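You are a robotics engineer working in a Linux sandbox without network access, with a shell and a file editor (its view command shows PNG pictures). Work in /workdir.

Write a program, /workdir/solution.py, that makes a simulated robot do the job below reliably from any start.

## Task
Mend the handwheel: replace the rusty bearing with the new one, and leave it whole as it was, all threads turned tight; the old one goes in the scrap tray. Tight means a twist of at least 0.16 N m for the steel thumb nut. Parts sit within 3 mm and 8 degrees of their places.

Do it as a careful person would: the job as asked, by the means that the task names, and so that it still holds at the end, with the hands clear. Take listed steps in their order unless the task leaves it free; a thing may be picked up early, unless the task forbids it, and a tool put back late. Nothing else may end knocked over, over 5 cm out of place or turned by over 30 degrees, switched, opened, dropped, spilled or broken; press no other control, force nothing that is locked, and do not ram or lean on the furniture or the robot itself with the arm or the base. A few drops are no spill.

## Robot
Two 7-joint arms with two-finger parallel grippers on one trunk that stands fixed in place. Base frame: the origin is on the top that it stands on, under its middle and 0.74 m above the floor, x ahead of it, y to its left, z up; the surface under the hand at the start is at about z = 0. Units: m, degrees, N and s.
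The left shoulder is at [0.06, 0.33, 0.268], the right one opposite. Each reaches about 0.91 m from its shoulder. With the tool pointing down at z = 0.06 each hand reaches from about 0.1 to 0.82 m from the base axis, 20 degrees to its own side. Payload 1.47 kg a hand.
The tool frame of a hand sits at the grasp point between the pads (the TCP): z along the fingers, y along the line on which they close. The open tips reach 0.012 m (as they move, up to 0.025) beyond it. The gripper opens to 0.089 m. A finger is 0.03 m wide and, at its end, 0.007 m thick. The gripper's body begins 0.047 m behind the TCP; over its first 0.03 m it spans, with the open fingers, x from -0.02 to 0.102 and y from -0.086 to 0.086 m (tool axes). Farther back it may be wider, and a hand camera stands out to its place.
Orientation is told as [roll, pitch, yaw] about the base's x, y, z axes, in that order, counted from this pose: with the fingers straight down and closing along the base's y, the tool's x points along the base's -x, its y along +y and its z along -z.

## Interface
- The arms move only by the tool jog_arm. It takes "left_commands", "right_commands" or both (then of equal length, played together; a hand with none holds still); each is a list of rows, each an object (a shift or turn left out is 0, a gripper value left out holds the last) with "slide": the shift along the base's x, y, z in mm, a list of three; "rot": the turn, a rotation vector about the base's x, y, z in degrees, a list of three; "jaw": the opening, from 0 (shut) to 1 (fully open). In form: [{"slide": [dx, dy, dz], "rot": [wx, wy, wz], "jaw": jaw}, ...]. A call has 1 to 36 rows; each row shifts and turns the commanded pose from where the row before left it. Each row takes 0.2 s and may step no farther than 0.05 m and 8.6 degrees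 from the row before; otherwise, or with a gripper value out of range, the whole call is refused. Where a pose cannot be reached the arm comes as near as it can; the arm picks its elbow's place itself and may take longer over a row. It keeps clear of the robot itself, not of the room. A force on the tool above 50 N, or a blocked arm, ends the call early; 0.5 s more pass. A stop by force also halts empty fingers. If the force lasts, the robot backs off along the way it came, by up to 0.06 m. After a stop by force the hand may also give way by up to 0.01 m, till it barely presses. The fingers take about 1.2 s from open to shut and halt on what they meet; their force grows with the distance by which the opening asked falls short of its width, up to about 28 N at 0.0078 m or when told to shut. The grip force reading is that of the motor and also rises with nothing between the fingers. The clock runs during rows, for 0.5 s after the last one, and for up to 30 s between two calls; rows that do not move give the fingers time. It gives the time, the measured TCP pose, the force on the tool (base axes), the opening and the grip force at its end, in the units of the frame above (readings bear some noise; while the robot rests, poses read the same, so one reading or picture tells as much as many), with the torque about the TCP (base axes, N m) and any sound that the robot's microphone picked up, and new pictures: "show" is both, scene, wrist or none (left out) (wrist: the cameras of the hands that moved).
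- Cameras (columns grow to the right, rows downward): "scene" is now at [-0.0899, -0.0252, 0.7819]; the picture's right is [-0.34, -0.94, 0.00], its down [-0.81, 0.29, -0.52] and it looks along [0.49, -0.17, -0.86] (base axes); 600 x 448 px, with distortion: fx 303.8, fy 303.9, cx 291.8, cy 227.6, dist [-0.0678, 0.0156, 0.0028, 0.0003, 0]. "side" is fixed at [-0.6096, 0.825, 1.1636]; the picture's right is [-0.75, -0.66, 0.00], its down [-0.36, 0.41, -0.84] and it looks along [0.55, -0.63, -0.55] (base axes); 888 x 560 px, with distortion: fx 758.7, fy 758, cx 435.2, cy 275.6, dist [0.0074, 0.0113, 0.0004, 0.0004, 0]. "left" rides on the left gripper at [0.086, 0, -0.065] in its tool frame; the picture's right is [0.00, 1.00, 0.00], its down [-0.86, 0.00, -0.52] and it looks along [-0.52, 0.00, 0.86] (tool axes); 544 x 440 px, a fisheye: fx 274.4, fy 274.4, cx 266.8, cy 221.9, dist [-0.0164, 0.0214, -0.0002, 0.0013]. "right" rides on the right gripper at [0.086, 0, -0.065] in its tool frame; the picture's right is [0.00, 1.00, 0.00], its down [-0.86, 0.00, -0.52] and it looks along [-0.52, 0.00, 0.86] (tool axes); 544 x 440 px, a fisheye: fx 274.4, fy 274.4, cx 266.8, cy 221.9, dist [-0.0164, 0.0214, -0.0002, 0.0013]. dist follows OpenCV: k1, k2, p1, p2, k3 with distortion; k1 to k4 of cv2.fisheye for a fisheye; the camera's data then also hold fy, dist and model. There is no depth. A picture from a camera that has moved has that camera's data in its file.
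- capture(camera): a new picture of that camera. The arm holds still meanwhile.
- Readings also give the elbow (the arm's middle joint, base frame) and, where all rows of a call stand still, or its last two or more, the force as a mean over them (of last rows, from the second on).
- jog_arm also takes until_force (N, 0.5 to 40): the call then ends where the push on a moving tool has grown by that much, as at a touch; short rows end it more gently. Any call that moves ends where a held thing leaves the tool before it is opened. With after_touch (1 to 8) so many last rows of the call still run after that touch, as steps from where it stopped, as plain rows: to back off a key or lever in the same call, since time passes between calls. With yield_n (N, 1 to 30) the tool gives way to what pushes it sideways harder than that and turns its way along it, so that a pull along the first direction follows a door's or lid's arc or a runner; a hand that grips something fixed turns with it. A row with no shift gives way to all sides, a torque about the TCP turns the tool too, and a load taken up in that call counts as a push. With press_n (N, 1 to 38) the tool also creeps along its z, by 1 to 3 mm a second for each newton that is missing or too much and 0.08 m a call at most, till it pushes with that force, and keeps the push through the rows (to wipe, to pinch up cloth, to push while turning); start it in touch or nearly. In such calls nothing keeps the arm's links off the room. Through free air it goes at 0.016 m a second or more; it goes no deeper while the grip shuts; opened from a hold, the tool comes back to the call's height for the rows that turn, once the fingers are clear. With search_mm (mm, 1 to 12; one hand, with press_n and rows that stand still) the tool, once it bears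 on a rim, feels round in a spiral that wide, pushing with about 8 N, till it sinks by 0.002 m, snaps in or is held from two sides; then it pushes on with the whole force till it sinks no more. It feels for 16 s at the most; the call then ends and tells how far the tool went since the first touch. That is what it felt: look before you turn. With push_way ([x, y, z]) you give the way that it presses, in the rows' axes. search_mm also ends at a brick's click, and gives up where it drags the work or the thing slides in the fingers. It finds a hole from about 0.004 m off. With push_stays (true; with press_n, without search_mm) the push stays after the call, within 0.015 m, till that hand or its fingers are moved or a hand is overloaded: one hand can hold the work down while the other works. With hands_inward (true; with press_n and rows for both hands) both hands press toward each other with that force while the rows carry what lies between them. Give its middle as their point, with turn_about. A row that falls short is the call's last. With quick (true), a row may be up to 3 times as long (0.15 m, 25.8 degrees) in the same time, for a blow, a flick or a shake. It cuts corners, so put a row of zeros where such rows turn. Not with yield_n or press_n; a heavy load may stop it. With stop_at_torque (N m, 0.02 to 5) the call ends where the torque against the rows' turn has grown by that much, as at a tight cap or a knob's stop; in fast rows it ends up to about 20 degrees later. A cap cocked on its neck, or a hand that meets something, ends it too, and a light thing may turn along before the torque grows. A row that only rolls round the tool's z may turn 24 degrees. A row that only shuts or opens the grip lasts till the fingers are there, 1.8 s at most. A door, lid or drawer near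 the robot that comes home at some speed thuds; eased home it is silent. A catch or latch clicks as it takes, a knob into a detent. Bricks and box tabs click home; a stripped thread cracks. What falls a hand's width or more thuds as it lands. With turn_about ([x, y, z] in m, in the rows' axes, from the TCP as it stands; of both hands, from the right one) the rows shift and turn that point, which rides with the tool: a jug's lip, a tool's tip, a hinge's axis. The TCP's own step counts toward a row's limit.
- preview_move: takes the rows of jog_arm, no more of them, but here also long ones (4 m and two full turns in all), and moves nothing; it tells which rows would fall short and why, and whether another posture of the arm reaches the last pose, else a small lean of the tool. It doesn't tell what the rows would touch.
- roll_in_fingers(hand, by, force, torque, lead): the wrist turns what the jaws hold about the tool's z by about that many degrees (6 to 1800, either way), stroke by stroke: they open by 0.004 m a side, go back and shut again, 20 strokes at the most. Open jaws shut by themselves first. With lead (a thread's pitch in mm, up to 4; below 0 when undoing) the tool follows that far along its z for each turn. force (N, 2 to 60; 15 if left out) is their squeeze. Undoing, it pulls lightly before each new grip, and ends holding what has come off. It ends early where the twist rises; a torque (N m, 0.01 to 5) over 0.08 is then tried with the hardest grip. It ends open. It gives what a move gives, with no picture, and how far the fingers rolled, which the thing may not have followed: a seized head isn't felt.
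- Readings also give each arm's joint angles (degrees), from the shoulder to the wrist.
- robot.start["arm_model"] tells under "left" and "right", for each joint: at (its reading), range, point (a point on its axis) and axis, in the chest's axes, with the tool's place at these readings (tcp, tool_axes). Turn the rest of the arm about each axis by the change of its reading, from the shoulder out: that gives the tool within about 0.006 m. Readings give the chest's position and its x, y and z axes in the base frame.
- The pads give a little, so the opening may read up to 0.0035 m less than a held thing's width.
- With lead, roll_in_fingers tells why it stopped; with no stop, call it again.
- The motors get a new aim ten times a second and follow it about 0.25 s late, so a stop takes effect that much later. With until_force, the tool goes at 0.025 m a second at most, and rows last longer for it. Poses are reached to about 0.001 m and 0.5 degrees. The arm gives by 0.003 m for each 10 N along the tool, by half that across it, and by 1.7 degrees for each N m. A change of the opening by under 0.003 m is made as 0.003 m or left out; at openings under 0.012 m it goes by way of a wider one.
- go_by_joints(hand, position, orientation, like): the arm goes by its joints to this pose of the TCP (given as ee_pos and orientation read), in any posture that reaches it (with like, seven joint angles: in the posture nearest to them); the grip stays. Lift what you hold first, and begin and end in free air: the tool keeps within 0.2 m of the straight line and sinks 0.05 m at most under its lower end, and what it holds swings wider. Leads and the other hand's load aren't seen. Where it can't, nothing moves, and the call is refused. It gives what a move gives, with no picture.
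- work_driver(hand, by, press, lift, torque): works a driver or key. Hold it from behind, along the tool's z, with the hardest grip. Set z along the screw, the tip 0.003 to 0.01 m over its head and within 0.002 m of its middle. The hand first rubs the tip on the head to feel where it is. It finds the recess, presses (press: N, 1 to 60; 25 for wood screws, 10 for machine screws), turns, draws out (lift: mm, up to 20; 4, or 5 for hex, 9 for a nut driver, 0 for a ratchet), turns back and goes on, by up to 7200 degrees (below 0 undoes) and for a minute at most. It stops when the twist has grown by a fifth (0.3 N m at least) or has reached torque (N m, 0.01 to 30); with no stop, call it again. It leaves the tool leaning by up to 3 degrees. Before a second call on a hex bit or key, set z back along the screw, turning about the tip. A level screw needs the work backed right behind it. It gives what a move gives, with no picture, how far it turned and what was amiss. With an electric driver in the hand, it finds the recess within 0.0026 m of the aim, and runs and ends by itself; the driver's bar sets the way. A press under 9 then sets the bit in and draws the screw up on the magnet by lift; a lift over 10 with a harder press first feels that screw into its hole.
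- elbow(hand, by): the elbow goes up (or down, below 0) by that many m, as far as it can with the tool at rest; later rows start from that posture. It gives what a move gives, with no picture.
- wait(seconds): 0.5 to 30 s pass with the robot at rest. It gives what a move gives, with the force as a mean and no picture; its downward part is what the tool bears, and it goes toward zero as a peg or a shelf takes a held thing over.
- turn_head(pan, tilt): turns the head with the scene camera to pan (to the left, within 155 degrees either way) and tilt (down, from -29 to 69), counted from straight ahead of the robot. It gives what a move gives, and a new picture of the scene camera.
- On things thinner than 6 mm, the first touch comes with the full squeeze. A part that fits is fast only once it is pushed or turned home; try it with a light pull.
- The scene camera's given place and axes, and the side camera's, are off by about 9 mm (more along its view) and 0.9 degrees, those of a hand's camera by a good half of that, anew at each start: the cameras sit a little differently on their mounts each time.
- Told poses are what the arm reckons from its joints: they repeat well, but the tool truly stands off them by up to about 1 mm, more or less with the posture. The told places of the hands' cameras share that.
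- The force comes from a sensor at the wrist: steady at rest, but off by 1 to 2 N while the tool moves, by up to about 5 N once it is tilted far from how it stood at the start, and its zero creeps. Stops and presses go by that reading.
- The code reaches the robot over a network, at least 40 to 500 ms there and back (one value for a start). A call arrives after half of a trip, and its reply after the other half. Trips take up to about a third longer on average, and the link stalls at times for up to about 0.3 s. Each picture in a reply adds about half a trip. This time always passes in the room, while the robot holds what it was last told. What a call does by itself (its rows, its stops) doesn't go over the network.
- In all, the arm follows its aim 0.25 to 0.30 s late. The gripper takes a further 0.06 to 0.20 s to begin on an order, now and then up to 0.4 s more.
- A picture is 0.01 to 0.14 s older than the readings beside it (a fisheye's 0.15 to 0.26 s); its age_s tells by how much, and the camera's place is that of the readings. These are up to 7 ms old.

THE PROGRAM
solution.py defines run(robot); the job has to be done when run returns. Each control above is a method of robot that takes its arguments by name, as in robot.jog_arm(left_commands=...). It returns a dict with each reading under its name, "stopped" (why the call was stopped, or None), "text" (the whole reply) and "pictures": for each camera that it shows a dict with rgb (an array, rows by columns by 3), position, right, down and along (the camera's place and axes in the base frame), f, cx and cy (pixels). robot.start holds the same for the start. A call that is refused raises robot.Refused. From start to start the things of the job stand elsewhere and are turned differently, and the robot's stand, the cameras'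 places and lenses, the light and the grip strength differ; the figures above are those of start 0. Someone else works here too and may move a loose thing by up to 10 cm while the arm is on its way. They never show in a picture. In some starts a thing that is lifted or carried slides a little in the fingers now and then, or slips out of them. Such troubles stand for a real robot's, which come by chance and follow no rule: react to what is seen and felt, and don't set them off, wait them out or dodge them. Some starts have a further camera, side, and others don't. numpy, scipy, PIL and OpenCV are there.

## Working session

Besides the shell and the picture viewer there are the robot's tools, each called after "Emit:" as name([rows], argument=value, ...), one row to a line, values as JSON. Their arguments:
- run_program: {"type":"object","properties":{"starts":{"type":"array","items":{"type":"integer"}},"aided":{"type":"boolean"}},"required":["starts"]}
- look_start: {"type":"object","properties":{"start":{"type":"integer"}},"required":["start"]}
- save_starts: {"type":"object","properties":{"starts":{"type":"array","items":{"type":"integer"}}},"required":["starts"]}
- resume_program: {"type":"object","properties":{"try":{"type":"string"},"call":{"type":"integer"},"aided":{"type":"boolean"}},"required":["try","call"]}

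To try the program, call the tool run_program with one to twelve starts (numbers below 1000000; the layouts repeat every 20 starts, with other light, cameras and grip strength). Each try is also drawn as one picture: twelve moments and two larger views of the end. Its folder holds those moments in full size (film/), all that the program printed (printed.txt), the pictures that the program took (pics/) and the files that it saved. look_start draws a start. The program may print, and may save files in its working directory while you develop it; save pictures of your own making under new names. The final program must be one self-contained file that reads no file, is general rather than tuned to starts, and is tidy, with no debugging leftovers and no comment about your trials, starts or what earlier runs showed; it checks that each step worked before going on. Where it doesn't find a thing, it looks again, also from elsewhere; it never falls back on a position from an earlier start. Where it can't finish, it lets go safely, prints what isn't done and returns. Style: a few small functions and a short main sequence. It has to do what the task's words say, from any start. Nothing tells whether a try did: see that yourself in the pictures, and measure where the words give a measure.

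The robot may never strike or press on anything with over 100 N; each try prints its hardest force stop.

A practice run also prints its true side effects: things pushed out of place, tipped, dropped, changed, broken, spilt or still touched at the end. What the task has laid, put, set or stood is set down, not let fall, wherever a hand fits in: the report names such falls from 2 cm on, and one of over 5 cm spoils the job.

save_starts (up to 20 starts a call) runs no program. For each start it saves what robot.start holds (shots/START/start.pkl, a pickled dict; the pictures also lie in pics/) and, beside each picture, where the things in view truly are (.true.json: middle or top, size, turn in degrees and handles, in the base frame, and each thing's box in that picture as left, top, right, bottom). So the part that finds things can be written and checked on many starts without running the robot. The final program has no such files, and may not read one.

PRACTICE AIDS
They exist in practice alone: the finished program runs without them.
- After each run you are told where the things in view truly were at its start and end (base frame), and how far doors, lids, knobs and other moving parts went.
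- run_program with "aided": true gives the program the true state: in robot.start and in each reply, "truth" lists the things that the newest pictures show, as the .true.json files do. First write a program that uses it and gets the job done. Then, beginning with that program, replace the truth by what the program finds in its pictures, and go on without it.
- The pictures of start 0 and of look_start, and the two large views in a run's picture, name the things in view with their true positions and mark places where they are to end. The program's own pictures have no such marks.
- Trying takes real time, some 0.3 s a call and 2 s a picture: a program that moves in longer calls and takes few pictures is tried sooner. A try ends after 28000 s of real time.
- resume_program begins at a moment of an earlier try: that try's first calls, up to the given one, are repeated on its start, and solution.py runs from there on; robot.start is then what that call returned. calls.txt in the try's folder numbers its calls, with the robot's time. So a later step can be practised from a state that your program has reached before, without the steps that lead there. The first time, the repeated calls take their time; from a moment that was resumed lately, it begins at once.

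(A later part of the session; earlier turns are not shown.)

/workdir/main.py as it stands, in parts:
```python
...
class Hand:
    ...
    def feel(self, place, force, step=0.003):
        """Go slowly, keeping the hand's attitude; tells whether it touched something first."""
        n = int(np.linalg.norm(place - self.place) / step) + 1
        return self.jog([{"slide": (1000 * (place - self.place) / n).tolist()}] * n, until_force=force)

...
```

```bash
cd /workdir && tail -32 runs/017_start32/log.txt | sed 's/  */ /g; s/ J\[[^]]*\]//; s/stopped in row \([0-9]*\) (left hand): /S\1 /; s/; the commanded.*//; s/until_force/uf/' | cut -c1-150 | head -26; grep -B7 -A1 "GRIP nut #354" runs/017_start32/log.txt | sed 's/  */ /g; s/ J\[[^]]*\]//' | cut -c1-170
```

```text
 #391 808s jog1 jaw0.000 p[0.1319, 0.0199, 0.1599] o[-0.2, -0.1, -147.0] F[-2.1, 1.9, 1.1] M[0.1, -0.05, 0.02] g0.0308 
 #392 813s jog16 stop_at_torque=0.08 p[0.1323, 0.02, 0.1591] o[-0.1, -0.2, -6.8] F[-1.7, 2.9, 1.8] M[0.02, -0.07, 0.02] g0.0308 
 #393 817s jog12 jaw0.044 p[0.1326, 0.019, 0.159] o[-0.2, -0.1, -147.1] F[-0.5, -0.1, 0.6] M[0.03, -0.08, 0.0] g0.0444 
 #394 819s jog1 jaw0.000 p[0.1319, 0.02, 0.1588] o[-0.4, 0.0, -147.3] F[-2.4, 2.0, 1.1] M[0.1, -0.07, -0.01] g0.0316 
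 #395 824s jog16 stop_at_torque=0.08 p[0.1318, 0.0201, 0.1577] o[0.0, -0.1, -7.1] F[-0.3, 3.9, 0.6] M[-0.08, -0.08, 0.03] g0.0316 
 #396 828s jog13 jaw0.044 p[0.1324, 0.0188, 0.1585] o[0.0, -0.1, -147.0] F[-0.7, -0.2, 0.7] M[0.03, -0.1, -0.01] g0.0440 
 #397 830s jog1 jaw0.000 p[0.1317, 0.02, 0.1585] o[-0.3, 0.0, -146.9] F[-2.1, 2.0, 1.5] M[0.11, -0.02, 0.0] g0.0321 
 #398 835s jog16 stop_at_torque=0.08 p[0.1322, 0.02, 0.1577] o[-0.1, -0.2, -6.9] F[-0.7, 3.0, 1.7] M[-0.01, -0.1, 0.02] g0.0321 
 #399 839s jog13 jaw0.044 p[0.1324, 0.0192, 0.1573] o[-0.2, 0.0, -147.0] F[-0.6, -0.2, 0.5] M[0.02, -0.07, 0.0] g0.0440 
 #400 841s jog1 jaw0.000 p[0.1319, 0.0197, 0.1573] o[-0.4, 0.0, -146.9] F[-2.3, 2.3, 1.4] M[0.07, -0.06, 0.01] g0.0308 
 #401 845s jog16 stop_at_torque=0.08 p[0.1322, 0.0202, 0.1565] o[-0.2, -0.2, -7.0] F[-0.9, 4.0, 2.1] M[-0.06, -0.09, 0.02] g0.0308 
 #402 849s jog13 jaw0.044 p[0.1318, 0.0195, 0.1563] o[-0.2, -0.1, -146.8] F[-0.6, -0.1, 0.5] M[0.01, -0.09, 0.0] g0.0444 
 #403 851s jog1 jaw0.000 p[0.1316, 0.0198, 0.1562] o[-0.3, -0.1, -146.9] F[-2.0, 1.6, 0.6] M[0.05, -0.07, -0.01] g0.0316 
 #404 855s jog16 stop_at_torque=0.08 p[0.1317, 0.019, 0.1558] o[0.1, 0.1, 80.3] F[-1.5, -2.8, 0.6] M[-0.08, 0.07, -0.03] g0.0308 S12 the torque grew b
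 #405 857s jog6 jaw0.044 p[0.1323, 0.0206, 0.1555] o[-0.2, -0.4, 163.2] F[-0.5, -0.1, 0.5] M[0.01, -0.08, 0.0] g0.0444 
 #406 859s jog1 jaw0.000 p[0.1321, 0.0201, 0.1556] o[-0.2, -0.4, 163.1] F[-1.3, -2.2, 0.6] M[-0.04, -0.06, 0.01] g0.0316 
 #407 860s jog2 p[0.1318, 0.0199, 0.1556] o[-0.2, -0.4, 159.3] F[-0.5, -0.4, 1.1] M[-0.03, -0.1, 0.08] g0.0316 
 #408 862s jog2 p[0.1319, 0.0199, 0.1556] o[-0.1, -0.4, 155.4] F[-0.8, -0.1, 1.0] M[-0.02, -0.08, 0.11] g0.0316 
 #409 863s jog2 p[0.1318, 0.02, 0.1556] o[-0.1, -0.4, 151.4] F[-1.0, -0.1, 0.6] M[-0.03, -0.1, 0.16] g0.0316 
 #410 865s jog2 p[0.1318, 0.02, 0.1556] o[-0.1, -0.4, 147.5] F[-0.5, -0.1, 0.6] M[-0.01, -0.09, 0.21] g0.0316 
 #411 866s jog2 p[0.1318, 0.02, 0.1556] o[-0.1, -0.4, 143.6] F[-0.9, -0.1, 0.6] M[-0.02, -0.08, 0.24] g0.0316 
 #412 868s jog2 p[0.1318, 0.02, 0.1556] o[-0.1, -0.4, 139.7] F[-0.7, -0.1, 0.6] M[-0.01, -0.07, 0.29] g0.0316 
 #413 869s jog1 jaw0.044 p[0.1318, 0.02, 0.1555] o[-0.1, -0.4, 139.1] F[-0.7, 0.0, 0.5] M[0.0, -0.1, -0.01] g0.0435 
== inspect
 #415 871s jog3 p[0.1323, 0.0209, 0.21] o[-0.1, -0.4, 139.2] F[-0.5, 0.0, 0.4] M[-0.01, -0.07, -0.01] g0.0435 
 #416 876s jog17 p[0.1319, 0.019, 0.2105] o[0.0, -0.1, 13.2] F[-0.6, -0.1, 0.6] M[0.01, -0.09, 0.0] g0.0435 
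 #348 698s jog4 until_force=5 p[0.282, -0.031, 0.0347] o[0.2, -0.1, 121.5] F[-0.6, -0.1, 0.8] M[0.01, -0.09, 0.0] g0.0476 
 #349 699s jog3 until_force=4 p[0.2808, -0.0311, 0.0282] o[0.2, -0.1, 121.5] F[-0.5, -0.2, 0.5] M[0.03, -0.07, -0.01] g0.0476 
 #350 701s jog1 jaw0.000 p[0.2808, -0.0311, 0.0283] o[0.2, -0.1, 121.5] F[-0.6, -0.3, 0.8] M[0.03, -0.09, 0.0] g0.0316 
== lift nut
 #351 704s jog8 p[0.2809, -0.031, 0.2112] o[0.2, -0.1, 121.5] F[-0.8, 0.0, -0.3] M[0.0, -0.11, 0.0] g0.0323 
== start_nut nut
 #353 708s jog13 p[0.1324, 0.0193, 0.2105] o[-0.1, -0.2, -146.7] F[-0.6, -0.1, -0.2] M[0.02, -0.08, 0.01] g0.0323 
 GRIP nut #354 point [ 0.3 -0. 10.8] fit [ 0.3 0. 11.9] 0.0 lean -0.1 -> -0.1 m0.96 top [0.1326 0.0195 0.1986] TRUE [0.132, 0.019, 0.19] yaw -48.0 tilt 6 z [0.179, 0.2] O
 #355 710s jog3 p[0.1323, 0.0198, 0.1789] o[0.0, 0.3, -146.8] F[-0.6, 0.0, -0.1] M[0.0, -0.09, 0.0] g0.0323 
```

```bash
cd /workdir && wc -l main.py dev.py && sed -n 1,420p main.py
```

```text
  845 main.py
   73 dev.py
  918 total
"""Mend the handwheel: strip the spindle, scrap the rusty bearing and build it up again on the new one.

The left arm does the work by its wrist camera, with the right arm raised out of its way.
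Lengths are in m, angles in degrees and places in the base frame.
"""
from contextlib import suppress
from dataclasses import dataclass
from itertools import chain, product
from operator import itemgetter

import cv2
import numpy as np
from scipy.optimize import least_squares
from scipy.spatial.transform import Rotation

UP = np.array([0.0, 0.0, 1.0])
SHOULDER = np.array([0.06, 0.33, 0.268])
RIGHT_SHOULDER = SHOULDER * [1, -1, 1]
TRAVEL = 0.21      # height of the hand at which a carried part clears the handwheel
OVERHEAD = 0.31    # height of the hand at which it clears everything on the bench
STUD_TOP = 0.138
TRAY_FLOOR = 0.004
LEAD = 0.00125     # of the nut's thread
STROKE = 220       # turn of the wrist for each grip on the nut
TIGHT = 0.25       # N m, safely over the 0.16 asked for
LOOKOUTS = np.array([[0.30, 0.0], [0.30, -0.12], [0.34, 0.20], [0.20, -0.14], [0.38, 0.06], [0.42, 0.40], [0.38, -0.24]])
CELL = 0.0025
GRID = np.mgrid[-0.12:0.68:CELL, -0.55:0.55:CELL, 0:1][..., 0].transpose(1, 2, 0)

# Middle and spread of each colour: logs of red/green, blue/green and brightness, less those of the table.
TABLE = (0, 0, 0), (0.09, 0.09, 0.6)
STEEL = (0.2, 0.15, 0.85), (0.11, 0.11, 0.8)
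BRASS = (0.35, -0.6, 0.5), (0.15, 0.6, 1.1)
RED = (0.8, 0.06, -0.25), (0.3, 0.14, 0.65)
BLACK = (0.19, 0.19, -0.2), (0.11, 0.13, 0.7)
RUST = (0.8, -0.37, -0.45), (0.28, 0.27, 0.7)
OCHRE = (0.47, -0.9, 0.1), (0.13, 0.55, 0.75)


class Trouble(Exception):
    """A step did not work out."""


class Mishap(Trouble):
    """Something that is worth another try."""


class NoRoom(Trouble):
    """The hand does not fit in."""


# ---------------------------------------------------------------- the things on the bench

def ring(radius, z=0.0, tube=0.0, n=48):
    """Outline of a circle: rows of point, tangent and the signed radius of a tube round it."""
    angle = np.linspace(0, 2 * np.pi, n, endpoint=False)
    c, s, zero = np.cos(angle), np.sin(angle), np.zeros(n)
    return np.c_[radius * c, radius * s, zero + z, -s, c, zero, zero + tube]


def line(start, end, tube=0.0, n=10):
    return np.c_[np.linspace(start, end, n), np.tile(np.subtract(end, start), (n, 1)), np.full(n, tube)]


def wheel_outline():
    spokes = [heading(turn)[:, 0] for turn in (0, 120, 240)]
    return np.vstack([piece for side in (1, -1) for piece in (
        ring(0.0622, tube=side * 0.0078),
        line([0.0622, 0, 0.03], [0.0622, 0, 0.044], side * 0.007),
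        *(line(0.024 * way, 0.05 * way, side * 0.006, 6) for way in spokes))])


def tray_outline():
    corners = np.array([[1, 1, 0], [-1, 1, 0], [-1, -1, 0], [1, -1, 0]]) * [0.055, 0.045, 0]
    return np.vstack([line(a, b, n=20)[2:-2] for a, b in zip(corners, np.roll(corners, 1, axis=0))])


@dataclass(eq=False)
class Thing:
    name: str
    colour: tuple
    face: tuple                  # inner and outer radius of its top face (the wheel: of its rim)
    radius: float
    height: float                # of that face over its foot
    seat: float = 0.0            # height of that face on the spindle
    depth: float = 0.0           # how far below that face the finger tips take it
    lean: float = 0.0            # of the hand, so that the palm stays off the spindle
    keyed: bool = False          # whether it has to go back turned as it was
    outline: np.ndarray = None   # given for things that are not round
    top: np.ndarray = None       # where the middle of that face was last known to be
    turn: float = 0.0
    first_turn: float = 0.0
    mounted: bool = False

    def __post_init__(self):
        self.round = self.outline is None
        self.width = 2 * self.radius if self.round else 0.034    # the wheel is held by its hub,
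        self.off_middle = 0.0 if self.round else 0.012           # in the gaps beside the crank's spoke

    def edges(self, eye):
        """The edges that show from this place, given in the thing's own axes."""
        if not self.round:
            return self.outline
        bore = self.face[0] - 0.0005
        foot, hole = ring(self.radius, 0.0005 - self.height), ring(bore, -self.height, n=24)
        crossing = hole[:, :2] + (eye[:2] - hole[:, :2]) * self.height / (eye[2] + self.height)
        return np.vstack([ring(self.face[1]), ring(self.face[0], n=24), foot[foot[:, :2] @ eye[:2] > self.radius ** 2],
                          hole[np.linalg.norm(crossing, axis=1) < bore]])


def make_things():
    return (
        Thing("nut", STEEL, (0.005, 0.0154), 0.016, 0.0175, 0.145, 0.0135),
        Thing("washer", BRASS, (0.0051, 0.0145), 0.015, 0.005, 0.127, 0.006),
        Thing("wheel", RED, (0.056, 0.068), 0.07, 0.0168, 0.1128, 0.011, keyed=True,
              outline=wheel_outline()),
        Thing("dial", STEEL, (0.008, 0.0255), 0.029, 0.02, 0.096, 0.016, keyed=True),
        Thing("collar", BLACK, (0.0082, 0.0145), 0.015, 0.012, 0.076, 0.0105),
        Thing("rusty bearing", RUST, (0.008, 0.0207), 0.021, 0.014, 0.064, 0.008, 30),
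        Thing("new bearing", STEEL, (0.008, 0.0205), 0.021, 0.014, 0.064, 0.008, 30),
        Thing("tray", OCHRE, (0.022, 0.042), 0.068, 0.024, outline=tray_outline()))


# ---------------------------------------------------------------- seeing

def unit(v):
    return v / np.linalg.norm(v, axis=-1, keepdims=True)


def apart(a, b):
    """Level distance between places."""
    return np.linalg.norm(a[..., :2] - b[..., :2], axis=-1)


def log_colour(rgb):
    r, g, b = np.moveaxis(np.log(rgb + 6), -1, 0)
    return np.stack([r - g, b - g, g], axis=-1)


def project(picture, mount, points):
    """Pixels of points in a fisheye picture; mount corrects the camera's place, axes and focal length."""
    told = np.array([picture[key] for key in ("right", "down", "along")])
    local = ((points - picture["position"]) @ told.T - mount[:3]) @ Rotation.from_rotvec(mount[3:6]).as_matrix()
    r = np.hypot(local[..., 0], local[..., 1]) + 1e-9
    angle = np.arctan2(r, local[..., 2])
    scale = (1 + mount[6]) * angle / r * np.polyval([*picture["dist"][::-1], 1], angle ** 2)
    return local[..., :2] * scale[..., None] * [picture["f"], picture["fy"]] + [picture["cx"], picture["cy"]]


class View:
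    """A picture of the wrist camera."""

    def __init__(self, picture, mount):
        self.picture, self.mount = picture, mount
        self.eye = picture["position"] + mount[:3] @ [picture[key] for key in ("right", "down", "along")]
        self.rgb = cv2.GaussianBlur(picture["rgb"].astype(np.float32), (0, 0), 0.7)
        lit = log_colour(self.rgb[self.rgb[..., 1] > 25])
        tint = lit[:, :2].max(axis=1)
        self.table = np.median(lit[tint <= np.percentile(tint, 25)], axis=0)

    def colours(self, points):
        pixels = project(self.picture, self.mount, points).astype(np.float32)
        return cv2.remap(self.rgb, pixels, None, cv2.INTER_LINEAR)

    def likeness(self, colour, points):
        """How well the points show this colour, from 0 to 1."""
        off = (log_colour(self.colours(points)) - self.table - colour[0]) / colour[1]
        return np.clip(2.5 - 2 * abs(off).max(axis=-1), 0, 1)

    def contrast(self, outline, tops, frames, pixels):
        """Mean strength of the edges along an outline, for each of several poses."""
        points = tops[:, None] + outline[:, :3] @ frames.transpose(0, 2, 1)
        rays = points - self.eye
        across = unit(np.cross(outline[:, 3:6] @ frames.transpose(0, 2, 1), rays))
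        step = pixels * np.linalg.norm(rays, axis=-1, keepdims=True) / self.picture["f"]
        a, b = (self.colours(points + across * (outline[:, 6:] + side * step)) for side in (1, -1))
        return np.sqrt(np.linalg.norm(a - b, axis=-1)).mean(axis=1)

    def fit(self, thing, top, frame, spans, axes=np.eye(3), n=11):
        """Lay a thing's outline on the picture, within spans of three shifts, a pitch and a turn."""
        steps = [np.linspace(-span, span, n if span else 1) for span in spans]
        grid, best = np.stack(np.meshgrid(*steps), axis=-1).reshape(-1, 5), np.zeros(5)
        coarse = 1.5 * max(spans[:3]) / n * self.picture["f"] / np.linalg.norm(top - self.eye)
        outline = thing.edges((self.eye - top) @ frame)
        for zoom in 0.4 ** np.arange(4):
            tries = best + zoom * grid
            frames = frame @ Rotation.from_euler("YZ", tries[:, 3:], degrees=True).as_matrix()
            scores = self.contrast(outline, top + tries[:, :3] @ axes, frames, max(1, zoom * coarse))
            best = tries[scores.argmax()]
        return top + best[:3] @ axes, best[3], best[4]

    def match(self, thing, top):
        """How well a level thing at this place explains the colours there."""
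        face = np.stack([top + ring(r)[:, :3] for r in np.linspace(*thing.face, 6)[1:-1]])
        beside = ring(thing.radius + 0.004)[None, :, :3]
        beside[beside @ (self.eye - top) > 0, 2] -= thing.height * thing.round
        return self.likeness(thing.colour, face).mean() - self.likeness(thing.colour, top + beside).mean()

    def locate(self, thing, top, turn):
        """Match, place and turn of a thing that lies close to the given ones."""
        top, _, more = self.fit(thing, top, heading(turn), (0.008, 0.008, 0, 0, 0 if thing.round else 8), n=15)
        return self.match(thing, top), top, turn + more

    def find(self, thing, z, region):
        """Match, place and turn of what is most like a thing in a region, with its face at this height."""
        r = np.hypot(*np.mgrid[-32:33, -32:33]) * CELL
        face, beside = (thing.face[0] < r) & (r < thing.face[1]), abs(r - thing.radius - 0.004) < CELL
        score = cv2.filter2D(self.likeness(thing.colour, GRID + z * UP), -1, face / face.sum() - beside / beside.sum())
        top, turn = GRID[region][score[region].argmax()] + z * UP, thing.turn
        if not thing.round:
            top = self.fit(thing, top, np.eye(3), (0.006, 0.006, 0, 0, 0))[0] if thing.keyed else top
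            turn = self.fit(thing, top, np.eye(3), (0, 0, 0, 0, 180), n=121)[2]
        if thing.name == "wheel":
            crank = np.linspace([0.0622, 0, 0.015], [0.0622, 0, 0.048], 12)[None]
            turn = min(turn + np.array([0, 120, 240]), key=lambda t: self.colours(top + crank @ heading(t).T).mean())
        return self.locate(thing, top, turn)


def calibrate(views, wheel, nut):
    """The camera's mount and the spindle's place, from views of the handwheel all round."""
    marks = []
    for view in views:
        rim = view.fit(wheel, wheel.top, heading(wheel.turn), (0.014, 0.014, 0.01, 0, 0))[0]
        head = view.fit(nut, rim + (nut.seat - wheel.seat) * UP, np.eye(3), (0.003, 0.003, 0, 0, 0))[0]
        for thing, top in (wheel, rim), (nut, head):
            points = ring(thing.face[1], n=8)[:, :3] if thing is wheel else np.zeros((4, 3))
            marks.append((view.picture, points + thing.seat * UP, project(view.picture, view.mount, top + points)))

    def misfit(x):
        off = [project(picture, x[:7], points + [*x[7:], 0]) - seen for picture, points, seen in marks]
        return np.r_[np.concatenate(off).ravel(), x[:7] / [0.004, 0.004, 0.004, 0.01, 0.01, 0.01, 0.01]]

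    result = least_squares(misfit, np.r_[views[0].mount, wheel.top[:2]], x_scale=0.001, loss="soft_l1")
    return result.x[:7], np.r_[result.x[7:], 0], np.median(abs(result.fun))


# ---------------------------------------------------------------- moving

def heading(yaw):
    return Rotation.from_euler("z", yaw, degrees=True).as_matrix()


def attitude(yaw, lean):
    """Axes of the tool; a lean raises its camera."""
    return Rotation.from_euler("yz", [lean, yaw], degrees=True).as_matrix() * [-1, 1, -1]


def outward(place):
    """The yaw at which the wrist is in the middle of its range, with the hand at this place."""
    return 180 + np.degrees(np.arctan2(place[..., 1] - SHOULDER[1], place[..., 0] - SHOULDER[0]))


def nearest_turn(yaw, to):
    return to + (yaw - to + 180) % 360 - 180


def strain(places, yaws, lean):
    """How awkward poses are: the wrist close to either shoulder or far out, twisted or folded."""
    wrists = places - 0.247 * np.array([attitude(yaw, lean)[:, 2] for yaw in yaws])
    near = np.linalg.norm(wrists - SHOULDER, axis=1)
    far = np.linalg.norm(wrists + (TRAVEL - places[:, 2:]) * UP - SHOULDER, axis=1)
    swings = np.radians(yaws - outward(places))
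    return np.maximum(0, [0.1 * (0.33 - near), 0.25 - near, far - 0.66, 0.3 * (0.28 - apart(wrists, RIGHT_SHOULDER)),
                          0.001 * abs(swings), 0.02 * (abs(swings) - 1.9), 0.0004 * lean * np.cos(swings)]).sum(axis=0)


def tip_reach(gap):
    return np.interp(gap, [0, 0.03, 0.042, 0.058, 0.07, 0.089], [0.025, 0.0247, 0.0237, 0.0213, 0.0184, 0.012])


def rise(by):
    return {"slide": [0, 0, float(1000 * by)]}


def jaws(gap):
    return {"jaw": min(gap / 0.089, 1.0)}


def roll(by, step=22):
    n = int(np.ceil(abs(by) / step))
    return [{"rot": [0, 0, float(by / n)]}] * n


def raise_right_arm(robot):
    """Stand the right arm up over its shoulder, where its elbow is off the wall."""
    model = robot.start["arm_model"]["right"]
    joints = list(robot.start["right_joint angles"])
    joints[1], joints[3:6] = -10, (55, 0, 70)
    place, axes = np.array(model["tcp"]), np.array(model["tool_axes"])
    for point, axis, at, joint in reversed(list(zip(model["point"], model["axis"], model["at"], joints))):
        turn = Rotation.from_rotvec(np.multiply(axis, joint - at), degrees=True)
        place, axes = turn.apply(place - point) + point, turn.apply(axes)
    angles = Rotation.from_matrix(axes.T * [-1, 1, -1]).as_euler("xyz", degrees=True)
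    reply = robot.go_by_joints(hand="right", position=(place + SHOULDER[2] * UP).tolist(),
                               orientation=angles.tolist(), like=joints)
    if reply["stopped"]:
        raise Trouble(f"the right arm did not get out of the way: {reply['stopped']}")


@dataclass
class Grip:
    """How a part sits in the hand."""
    part: Thing
    point: np.ndarray    # the middle of its top face, in the tool's axes
    lean: float          # the hand's lean at which it is level
    twist: float = 0.0   # its turn less the hand's yaw

    @classmethod
    def planned(cls, part, lean=0.0):
        """Leaning fingers take a part nearer to their low corner, which has to stay off the table."""
        aside = lean and np.clip(0.015 - (part.height - part.depth) / abs(np.sin(np.radians(lean))), 0, 0.012)
        tips = np.array([-np.sign(lean) * aside, 0, tip_reach(part.width)])
        return cls(part, tips + [-part.off_middle, 0, part.depth] @ attitude(0, lean), lean)

    def hand_for(self, top, yaw):
        return top - attitude(yaw, self.lean) @ self.point


class Hand:
    """The left hand: its readings, its moves and its camera."""

    def __init__(self, robot):
        self.robot, self.mount, self.grip, self.shunned = robot, np.zeros(7), None, []
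        self.fixed = np.zeros(GRID.shape[:2])    # heights of all that stays put on the bench
        self.read(robot.start)

    def read(self, reply):
        self.joints = reply["left_joint angles"]
        self.place = np.array(reply["left_ee_pos"])
        self.tilt, self.lean, yaw = reply["left_orientation"]
        self.yaw = nearest_turn(yaw, 180 + self.joints[6] - self.joints[0] - self.joints[2])
        self.axes = Rotation.from_euler("xyz", reply["left_orientation"], degrees=True).as_matrix() * [-1, 1, -1]
        self.gap, self.torque = reply["left_finger_gap"], reply["left_moment"][2]
        if self.grip and self.gap < self.grip.part.width - 0.005:
            part = self.grip.part
            part.top, self.grip = self.held_top(), None
            raise Mishap(f"the {part.name} slipped out of the fingers")
        return reply["stopped"]

    def jog(self, rows, **options):
        """Play rows; tells whether something stopped them."""
        return any(self.read(self.robot.jog_arm(left_commands=rows[i:i + 36], **options))
                   for i in range(0, len(rows), 36))

    def rows_via(self, poses, step=0.03, angle=8):
        """Rows that lead through poses of place, yaw and lean."""
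        rows, at, start = [], self.place, [self.tilt, self.lean, self.yaw]
        for place, yaw, lean in poses:
            end = np.array([0, lean, yaw])
            n = int(max(np.linalg.norm(place - at) / step, np.linalg.norm(end - start) / angle)) + 1
            way = Rotation.from_euler("xyz", np.linspace(start, end, n + 1), degrees=True)
            rows += [{"slide": (1000 * (place - at) / n).tolist(), "rot": turn.tolist()}
                     for turn in (way[1:] * way[:-1].inv()).as_rotvec(degrees=True)]
            at, start = place, end
        return rows

    def move(self, place, yaw, lean):
        """Go through free air."""
        for _ in range(2):
            stopped = self.jog(self.rows_via([(place, yaw, lean)]) + [{}])
            if not stopped and np.linalg.norm(self.place - place) < 0.004 and abs(self.yaw - yaw) < 3:
                return
        self.shun(place, yaw)

    def shun(self, place, yaw):
        """Give up on a pose, and keep away from it from now on."""
        self.shunned.append((place, yaw))
        raise Mishap(f"the hand did not get to {place.round(3)}")

    def has_room(self, poses):
        """Whether the hand keeps clear of the fixed things on the way through these poses."""
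        ends = np.array([np.r_[pose] for pose in poses])
        steps = np.linspace(ends[:-1], ends[1:], 20).reshape(-1, 5)
        points = np.array([step[:3] + hand_points(0.07) @ attitude(*step[3:]).T for step in steps])
        return room(self.fixed, points).min() > 0.01

    def route(self, place, yaw, lean):
        """Poses that lead up, across and down to a place, if need be turning at the open middle of the bench.

        Empty if the arm cannot follow any such way.
        """
        for z, direct in product((TRAVEL, OVERHEAD), (True, False)):
            z = max(z, self.place[2], place[2])
            via = [] if direct else [(np.r_[LOOKOUTS[0], z], self.yaw, self.lean), (np.r_[LOOKOUTS[0], z], yaw, lean)]
            poses = [(np.r_[self.place[:2], z], self.yaw, self.lean), *via, (np.r_[place[:2], z], yaw, lean)]
            if z >= OVERHEAD or self.has_room(poses):
                poses = poses[int(self.place[2] > z - 0.005):] + [(place, yaw, lean)] * int(place[2] < z - 0.005)
                if "every row is in reach" in self.robot.preview_move(left_commands=self.rows_via(poses, 0.1, 30))["text"]:
                    return poses
        return []

    def travel(self, place, yaw, lean, z=TRAVEL):
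        """Go over a place, and bring the elbow up again if it has swung out."""
        poses = self.route(np.r_[place[:2], z], yaw, lean)
        if not poses:
            raise NoRoom(f"the arm finds no way to {place.round(3)}")
        for pose in poses:
            self.move(*pose)
        if abs(self.joints[2]) > 36:
            self.read(self.robot.elbow(hand="left", by=0.2))

    def feel(self, place, force, step=0.003):
        """Go slowly, keeping the hand's attitude; tells whether it touched something first."""
        n = int(np.linalg.norm(place - self.place) / step) + 1
        return self.jog([{"slide": (1000 * (place - self.place) / n).tolist()}] * n, until_force=force)

    def look(self):
        return View(self.robot.capture(camera="left")["pictures"]["left"], self.mount)

    def hold(self, part):
        """Shut the fingers on a part and note how it sits in them."""
        self.jog([jaws(0)])
        if abs(self.gap - part.width) > 0.003:
            raise Mishap(f"the fingers missed the {part.name}")
        self.grip = Grip(part, (part.top - self.place) @ self.axes * [1, 0, 1], self.lean, part.turn - self.yaw)

    def held_top(self):
        return self.place + self.axes @ self.grip.point

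    def check_grip(self):
```

```bash
cd /workdir && sed -n 420,900p main.py
```

```text
    def check_grip(self):
        """See how the part sits in the fingers now, as it may have slid down or sagged."""
        view, grip = self.look(), self.grip
        spans = (0.003 if grip.lean > 15 else 0, 0, 0.008, 0 if grip.part.round else 10, 0)
        frame = self.axes @ attitude(0, grip.lean).T
        top, pitch, _ = view.fit(grip.part, self.held_top(), frame, spans, frame.T)
        grip.point = (top - self.place) @ self.axes
        grip.lean -= pitch if abs(pitch) > 2 else 0
        return view

    def let_go(self):
        """Open the fingers, note where the part lies and rise off it."""
        part = self.grip.part
        part.top, part.turn, self.grip = self.held_top(), self.yaw + self.grip.twist, None
        self.jog([jaws(part.width + 0.012)])
        self.move(np.r_[self.place[:2], TRAVEL], self.yaw, self.lean)


# ---------------------------------------------------------------- room on the bench

def disc(middle, radius):
    return apart(GRID, middle) < radius


def box(middle, turn, half):
    return np.all(abs((GRID[..., :2] - middle[:2]) @ heading(turn)[:2, :2]) < half, axis=-1)


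def fixed_heights(views, axis, loose):
    """Heights of all that stays put: what hides the table is taken to rise like a leaning leaflet."""
    hidden = np.all([view.likeness(TABLE, GRID) < 0.2 for view in views], axis=0)
    hidden = cv2.medianBlur(hidden.astype(np.uint8), 5).astype(bool)
    for thing in loose:
        hidden &= ~disc(thing.top, thing.radius + 0.012)
    hidden &= ~box([-0.02, 0], 0, [0.1, 0.06])
    stand = hidden & disc(axis, 0.1)
    run = (hidden & ~stand).astype(float)
    for i in range(1, len(run)):
        run[i] *= run[i - 1] + 1
    heights = np.where(run > 0, np.minimum(0.03 + 2.8 * CELL * run, 0.265), 0.015 * stand)
    return np.max([heights, 0.1 * box([-0.025, 0], 0, [0.1, 0.045]), 0.4 * box([-0.06, 0], 0, [0.07, 0.02])], axis=0)


def hand_points(gap):
    """Points on the outside of the open hand, in the tool's axes."""
    layers = [(0.015, gap / 2 + 0.007, tip_reach(gap)), (0.015, gap / 2 + 0.013, 0), (0.015, gap / 2 + 0.03, -0.025),
              (0.02, gap / 2 + 0.042, -0.047)]
    fingers = [(i * x, j * y, z) for x, y, z in layers for i in (-1, 0, 1) for j in (-1, 1)]
    camera = [(x, y, z) for x in (0.04, 0.07, 0.102) for y in (-0.025, 0.025) for z in (-0.047, -0.08)]
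    return np.vstack([fingers, camera, *(ring(0.05, z, n=12)[:, :3] for z in (-0.08, -0.12, -0.17, -0.22))])


def room(heights, points):
    """Level distance from each point to the nearest thing that reaches up to it."""
    levels = np.stack([cv2.distanceTransform((heights <= z).astype(np.uint8), cv2.DIST_L2, 5)
                       for z in np.arange(0, 0.3, 0.01)])
    cells = np.clip((points - GRID[0, 0] + [CELL / 2, CELL / 2, -0.003]) / [CELL, CELL, 0.01],
                    0, [*np.subtract(heights.shape, 1), len(levels) - 1]).astype(int)
    return CELL * levels[cells[..., 2], cells[..., 0], cells[..., 1]]


# ---------------------------------------------------------------- the job

class Job:
    def __init__(self, robot):
        self.hand = Hand(robot)
        self.things = make_things()
        self.nut, self.washer, self.wheel, self.dial, self.collar, self.rusty, self.new, self.tray = self.things
        self.axis = None

    def lookouts(self, place):
        """Views of the bench from one lookout after another, the nearest to a place first."""
        for swing in -90, 90:
            for lookout in LOOKOUTS[np.argsort(apart(LOOKOUTS, place))]:
                with suppress(NoRoom):
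                    self.hand.travel(lookout, outward(lookout) + swing, 25, OVERHEAD)
                    yield self.hand.look()

    def search(self, thing, z=None, views=()):
        """Find a thing in the given views or from the lookouts, where nothing else is known to be."""
        last = LOOKOUTS[0] if thing.top is None else thing.top
        if thing.top is None or thing is self.tray:
            region = disc(last, 0.45)
        else:
            region = room(self.heights(thing, True), GRID) > min(thing.radius, 0.02) - 0.005
        for group in chain([views] if views else [], ([view] for view in self.lookouts(last))):
            match, top, turn = max((view.find(thing, z or thing.height, region) for view in group), key=itemgetter(0))
            if match > 0.65:
                thing.top, thing.turn = top, turn
                return
        raise Trouble(f"the {thing.name} is nowhere to be seen")

    def sight(self, thing):
        """See a loose thing from where the hand is; tells whether it still was about where it had been."""
        view = self.hand.look()
        match, top, turn = view.locate(thing, thing.top, thing.turn)
        if match > 0.55:
            thing.top, thing.turn = top, turn
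            return True
        self.search(thing, views=[view])
        return False

    def on_spindle(self, part):
        """Look for a part along the spindle and note how it sits; tells whether it is there."""
        self.hand.travel(self.axis, outward(self.axis) - 90, 0)
        view = self.hand.look()
        tops = self.axis + np.arange(part.seat, STUD_TOP + part.height, 0.002)[:, None] * UP
        top = max(tops, key=lambda top: view.match(part, top))
        top, _, turn = view.fit(part, top, heading(part.first_turn), (0, 0, 0.005, 0, 0 if part.round else 45), n=31)
        if view.match(part, top) < 0.6:
            return False
        part.top = self.axis + (part.seat if top[2] < part.seat + 0.004 else top[2]) * UP
        part.turn = part.first_turn + turn if not part.round else part.turn
        return True

    def survey(self):
        """Find the handwheel, calibrate the camera on it and map the bench."""
        hand, wheel, pictures = self.hand, self.wheel, []
        hand.jog([jaws(0.089)])
        self.search(wheel, wheel.seat)
        for z, swing in (OVERHEAD, -120), (OVERHEAD, -40), (OVERHEAD, 40), (OVERHEAD, 120), (0.2, 110), (0.2, 0), (0.2, -110):
            hand.move(np.r_[wheel.top[:2], z], outward(wheel.top) + swing, 0)
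            pictures.append(hand.look().picture)
        for _ in range(2):
            hand.mount, self.axis, misfit = calibrate([View(p, hand.mount) for p in pictures], wheel, self.nut)
            for part in self.things[:6]:
                part.top, part.mounted = self.axis + part.seat * UP, True
        views = [View(picture, hand.mount) for picture in pictures]
        match, _, wheel.turn = views[-2].locate(wheel, wheel.top, wheel.turn)
        if misfit > 1.5 or match < 0.55:
            raise Trouble("the views of the handwheel do not agree")
        wheel.first_turn = wheel.turn
        self.search(self.tray, views=views[:4])
        self.search(self.new, views=views[:4])
        hand.fixed = fixed_heights(views, self.axis, (self.tray, self.new))
        grip = Grip.planned(self.rusty, self.rusty.lean)
        top, yaw = self.plan(grip, self.tray.top + 0.02 * UP)
        hand.travel(grip.hand_for(top, yaw), yaw, grip.lean)
        self.search(self.tray, views=[hand.look()])

    def heights(self, but, on_spindle):
        """Heights of what is in the way of the hand."""
        tray, discs = self.tray, [] if on_spindle else [(self.axis, 0.032, 0.05), (self.axis, 0.009, STUD_TOP)]
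        for part in self.things[:-1]:
            if part is not but and not (on_spindle and part.mounted):
                discs.append((part.top, part.radius, part.top[2] + (0.008 if part is self.wheel else 0)))
        if self.wheel is not but:
            crank = self.wheel.top + heading(self.wheel.turn) @ [0.0622, 0, 0.052]
            discs.append((crank, 0.01, crank[2]))
        walls = box(tray.top, tray.turn, [0.056, 0.046]) & ~box(tray.top, tray.turn, [0.049, 0.039])
        return np.max([self.hand.fixed, tray.height * walls, *(z * disc(middle, radius) for middle, radius, z in discs)], axis=0)

    def plan(self, grip, tops, yaws=None, on_spindle=False):
        """Of these places for a part's top, the one and the yaw with most room that the arm reaches easily."""
        part, tops = grip.part, np.reshape(tops, (-1, 3))
        if yaws is None:
            options = [(top, outward(top) + swing) for top in tops for swing in range(-135, 136, 15)]
        else:
            options = [(top, nearest_turn(yaw, outward(top))) for top in tops for yaw in yaws]
        tops, yaws = (np.array(column) for column in zip(*options))
        axes = np.array([attitude(yaw, grip.lean) for yaw in yaws])
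        places = tops - axes @ grip.point
        points = places[:, None] + hand_points(part.width + 0.012) @ axes.transpose(0, 2, 1)
        if len(options) > 30:
            foot = np.vstack([ring(part.radius * share, -part.height, n=20)[:, :3] for share in (0.3, 0.65, 1)])
            points = np.hstack([points, tops[:, None] + foot])
        free = room(self.heights(part, on_spindle), points).min(axis=1)
        cost = strain(places, yaws, grip.lean) + 0.04 * apart(tops, self.axis) - np.interp(free, [0, 0.03, 0.06], [0, 0.03, 0.036])
        for place, yaw in self.hand.shunned:
            cost += 0.03 * (apart(places, place) < 0.04) * (abs(yaws - yaw) < 35)
        for i in np.argsort(cost + (free <= CELL))[:12]:
            if free[i] > CELL and self.hand.route(places[i], yaws[i], grip.lean):
                return tops[i], yaws[i]
        raise NoRoom(f"the hand finds no room for the {part.name}")

    def clear_of_stud(self, part):
        return self.axis + (STUD_TOP + 0.012 + part.height) * UP

    def hover(self, grip, part):
        """Come over a loose part and see it from close by, following it if it has been moved."""
        hand = self.hand
        for _ in range(6):
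            yaw = self.plan(grip, part.top, None if part.round else [part.turn])[1]
            hand.travel(grip.hand_for(part.top, yaw), yaw, grip.lean)
            if self.sight(part):
                hand.move(grip.hand_for(part.top + 0.04 * UP, yaw), yaw, grip.lean)
                if self.sight(part):
                    return yaw if part.round else nearest_turn(part.turn, yaw)
        raise Trouble(f"the {part.name} is not where it seems to be")

    def reach(self, part, lean=0.0, yaws=None):
        """Bring the open fingers round a part."""
        hand, grip = self.hand, Grip.planned(part, lean)
        hand.jog([jaws(part.width + 0.016)])
        if part.mounted:
            yaw = self.plan(grip, part.top, yaws if part.round else [part.turn], on_spindle=True)[1]
            hand.travel(grip.hand_for(part.top, yaw), yaw, lean)
        else:
            yaw = self.hover(grip, part)
        above = self.clear_of_stud(part) if part.mounted else part.top + 0.012 * UP
        hand.move(grip.hand_for(above + part.depth * UP, yaw), yaw, lean)
        place = grip.hand_for(part.top, yaw)
        hand.feel(place + 0.006 * UP, 5, 0.005) or hand.feel(place, 4)
        if hand.place[2] > place[2] + 0.003:
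            hand.shun(place, yaw)

    def lift(self, part):
        """Lift the held part, feeling its way if it is on the spindle."""
        hand = self.hand
        if part.mounted:
            clear = self.clear_of_stud(part)
            if all(hand.feel(hand.place + clear - hand.held_top(), 12, 0.005) for _ in range(5)):
                raise Trouble(f"the {part.name} sticks on the spindle")
            part.mounted = False
        hand.move(np.r_[hand.place[:2], TRAVEL], hand.yaw, hand.lean)

    def pick(self, part):
        """Take a part; one that lies too tight for the right lean is moved to a free spot first."""
        if part is self.nut and part.mounted:
            return self.unscrew(part)
        for lean in dict.fromkeys([part.lean, 0, -20, 30, 45] if part.round else [0]):
            try:
                self.reach(part, lean)
            except NoRoom:
                continue
            self.hand.hold(part)
            self.lift(part)
            if lean == part.lean:
                return
            self.park(part)
            raise Mishap(f"the {part.name} had to be moved first")
        raise NoRoom(f"the hand finds no room round the {part.name}")

    def lower_onto(self, top, yaw):
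        """Lower the held part till it rests; tells whether it did so with its top at this place."""
        hand = self.hand
        hand.move(hand.grip.hand_for(top + 0.03 * UP, yaw), yaw, hand.grip.lean)
        touched = hand.feel(hand.grip.hand_for(top - 0.005 * UP, yaw), 3, 0.002)
        return touched and hand.held_top()[2] < top[2] + 0.005

    def park(self, part):
        """Set the held part down on a free bit of the table."""
        hand = self.hand
        region = disc(self.axis, 0.32) & (GRID[..., 0] > 0.1) & ~disc(RIGHT_SHOULDER, 0.24) & ~disc(self.tray.top, 0.07)
        spots = GRID[::8, ::8][region[::8, ::8]] + part.height * UP
        for _ in range(3):
            top, yaw = self.plan(hand.grip, spots)
            hand.travel(hand.grip.hand_for(top, yaw), yaw, hand.grip.lean)
            hand.check_grip()
            if self.lower_onto(top, yaw):
                hand.let_go()
                part.top[2] = part.height
                return
            hand.fixed[disc(top, part.radius + 0.02)] += 0.03
        raise Trouble(f"the {part.name} finds no rest on the table")

    def scrap(self, part):
        """Set the held part down in the tray."""
        hand, tray = self.hand, self.tray
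        for _ in range(3):
            top, yaw = self.plan(hand.grip, np.r_[tray.top[:2], TRAY_FLOOR + part.height])
            hand.travel(hand.grip.hand_for(top, yaw), yaw, hand.grip.lean)
            if hand.check_grip().match(tray, tray.top) > 0.2 and self.lower_onto(top, yaw):
                hand.let_go()
                return self.check_scrapped(part)
            self.search(tray)
        raise Trouble(f"the {part.name} does not go into the tray")

    def check_scrapped(self, part):
        views = [self.hand.look()]
        self.search(self.tray, views=views)
        self.search(part, TRAY_FLOOR + part.height, views)
        if not self.in_tray(part):
            raise Mishap(f"the {part.name} lies outside the tray")

    def in_tray(self, part):
        return np.all(abs((part.top - self.tray.top) @ heading(self.tray.turn))[:2] < [0.04, 0.03])

    def thread_over(self, part, top, yaw, force):
        """Slide the held part down the spindle till its top is at this place."""
        hand = self.hand
        hand.travel(hand.grip.hand_for(top, yaw), yaw, hand.grip.lean)
        for _ in range(3):
            hand.check_grip()
            hand.move(hand.grip.hand_for(self.clear_of_stud(part), yaw), yaw, hand.grip.lean)
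            hand.check_grip()
            hand.move(hand.grip.hand_for(self.clear_of_stud(part) - 0.006 * UP, yaw), yaw, hand.grip.lean)
            part.mounted = True
            for _ in range(4):
                hand.feel(hand.place + top - 0.005 * UP - hand.held_top(), force)
                if hand.held_top()[2] < top[2] + 0.004:
                    return
                hand.jog([{}] * 3, press_n=8, search_mm=4, push_way=[0, 0, -1])
            self.lift(part)
        raise Trouble(f"the {part.name} does not go onto the spindle")

    def mount(self, part):
        """Put the held part on its seat."""
        hand, top = self.hand, self.axis + part.seat * UP
        keyed = [part.first_turn - hand.grip.twist] if part.keyed else None
        self.thread_over(part, top, self.plan(hand.grip, top, yaws=keyed, on_spindle=True)[1], 7)
        hand.let_go()
        part.top = top

    def nut_is_threaded(self):
        """Try the held nut with a light pull."""
        hand, before = self.hand, self.hand.place[2]
        hand.jog([rise(0.003), {}])
        if hand.place[2] > before + 0.001:
            return False
        hand.jog([rise(-0.003)])
        return True

    def unscrew(self, nut):
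        hand, lead = self.hand, LEAD * STROKE / 360
        self.reach(nut, yaws=[outward(self.axis) - STROKE / 2])
        for _ in range(20):
            nut.top = hand.place + hand.axes @ Grip.planned(nut).point
            hand.hold(nut)
            hand.jog([rise(lead)] + roll(STROKE))
            if not self.nut_is_threaded():
                return self.lift(nut)
            hand.grip = None
            hand.jog([jaws(nut.width + 0.012)] + roll(-STROKE))
        raise Trouble("the nut does not come off")

    def start_nut(self, nut):
        """Put the held nut on the stud and turn it till its thread has caught."""
        hand, lead = self.hand, LEAD * STROKE / 360
        for _ in range(4):
            self.thread_over(nut, self.axis + (STUD_TOP - 0.003 + nut.height) * UP, outward(self.axis) + STROKE / 2, 3)
            hand.jog([rise(-0.0015)] + roll(-STROKE, 15) + [rise(0.0015 - lead)], stop_at_torque=0.1)
            if self.nut_is_threaded():
                return
            self.lift(nut)
        raise Trouble("the nut's thread does not catch")

    def tighten(self, nut):
        """Run the nut down, then turn it on in small steps till the wrist feels it tight."""
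        hand, middle, seated = self.hand, outward(self.axis), False
        top, hand.grip = np.r_[self.axis[:2], hand.held_top()[2]], None
        hand.jog([jaws(nut.width + 0.012)])
        hand.move(Grip.planned(nut).hand_for(top, 0), hand.yaw, 0)
        for _ in range(20):
            hand.jog([jaws(nut.width + 0.012)] + roll(middle + (60 if seated else STROKE / 2) - hand.yaw) + [{}])
            slack = hand.torque
            hand.jog([jaws(0)])
            if not seated:
                seated = hand.jog([rise(-LEAD * STROKE / 360)] + roll(-STROKE, 15), stop_at_torque=0.08)
                continue
            for _ in range(25):
                hand.jog(roll(-4) + [{}])
                if hand.torque - slack > TIGHT:
                    return hand.jog([jaws(nut.width + 0.012)])
            seated = False
        raise Trouble("the nut does not get tight")

    def carry(self, part, deliver):
        """Take a part and deliver it; if it gets away, find it and take it again."""
        for _ in range(8):
            try:
                if not self.hand.grip:
                    self.pick(part)
                return deliver(part)
            except Mishap as mishap:
                print(f"Trying again: {mishap}.")
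                if not self.hand.grip:
                    self.recover(part)
            except NoRoom:
                if self.hand.grip or part.mounted or not self.wheel.mounted:
                    raise
                self.fetch_from_under_wheel(part)
        raise Trouble(f"the {part.name} keeps getting away")

    def recover(self, part):
        """Find a part that has got away: it is on the spindle or on the table."""
        self.hand.jog([jaws(part.width + 0.016)])
        part.mounted = apart(part.top, self.axis) < 0.03 and self.on_spindle(part)
        if not part.mounted:
            self.search(part)

    def fetch_from_under_wheel(self, part):
        above = [other for other in (self.washer, self.wheel) if other.mounted]
        for other in *above, part:
            self.carry(other, self.park)
        for other in reversed(above):
            self.carry(other, self.mount)

    def inspect(self):
        """See that the nut is right down and the wheel turned as it was."""
        for part in self.nut, self.wheel:
            if not self.on_spindle(part) or part.top[2] > part.seat:
                raise Trouble(f"the {part.name} is not on its seat")
        if abs(self.wheel.turn - self.wheel.first_turn) > 8:
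            raise Trouble("the wheel is not turned as it was")

    def finish(self):
        """Leave whatever is held in a safe place and take the hand away."""
        hand = self.hand
        if hand.grip and not hand.grip.part.mounted:
            self.park(hand.grip.part)
        hand.grip = None
        hand.jog([jaws(hand.gap + 0.012)])
        hand.move(np.r_[hand.place[:2], OVERHEAD], hand.yaw, hand.lean)


def run(robot):
    job = Job(robot)
    stack = [job.washer, job.wheel, job.dial, job.collar]
    steps = [("raise the right arm", raise_right_arm, robot), ("survey the bench", job.survey),
             *((f"take off the {part.name}", job.carry, part, job.park) for part in [job.nut, *stack]),
             ("scrap the rusty bearing", job.carry, job.rusty, job.scrap),
             *((f"put on the {part.name}", job.carry, part, job.mount) for part in [job.new, *stack[::-1]]),
             ("start the nut", job.carry, job.nut, job.start_nut), ("tighten the nut", job.tighten, job.nut),
             ("inspect the handwheel", job.inspect)]
    try:
        while steps:
            _, action, *arguments = steps[0]
            action(*arguments)
            steps.pop(0)
    except (Trouble, robot.Refused) as trouble:
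        print(f"Stopped: {trouble}. Not done: {', '.join(step[0] for step in steps)}.")
    try:
        job.finish()
    except (Trouble, robot.Refused) as trouble:
        print(f"The hand could not be taken clear: {trouble}.")
```

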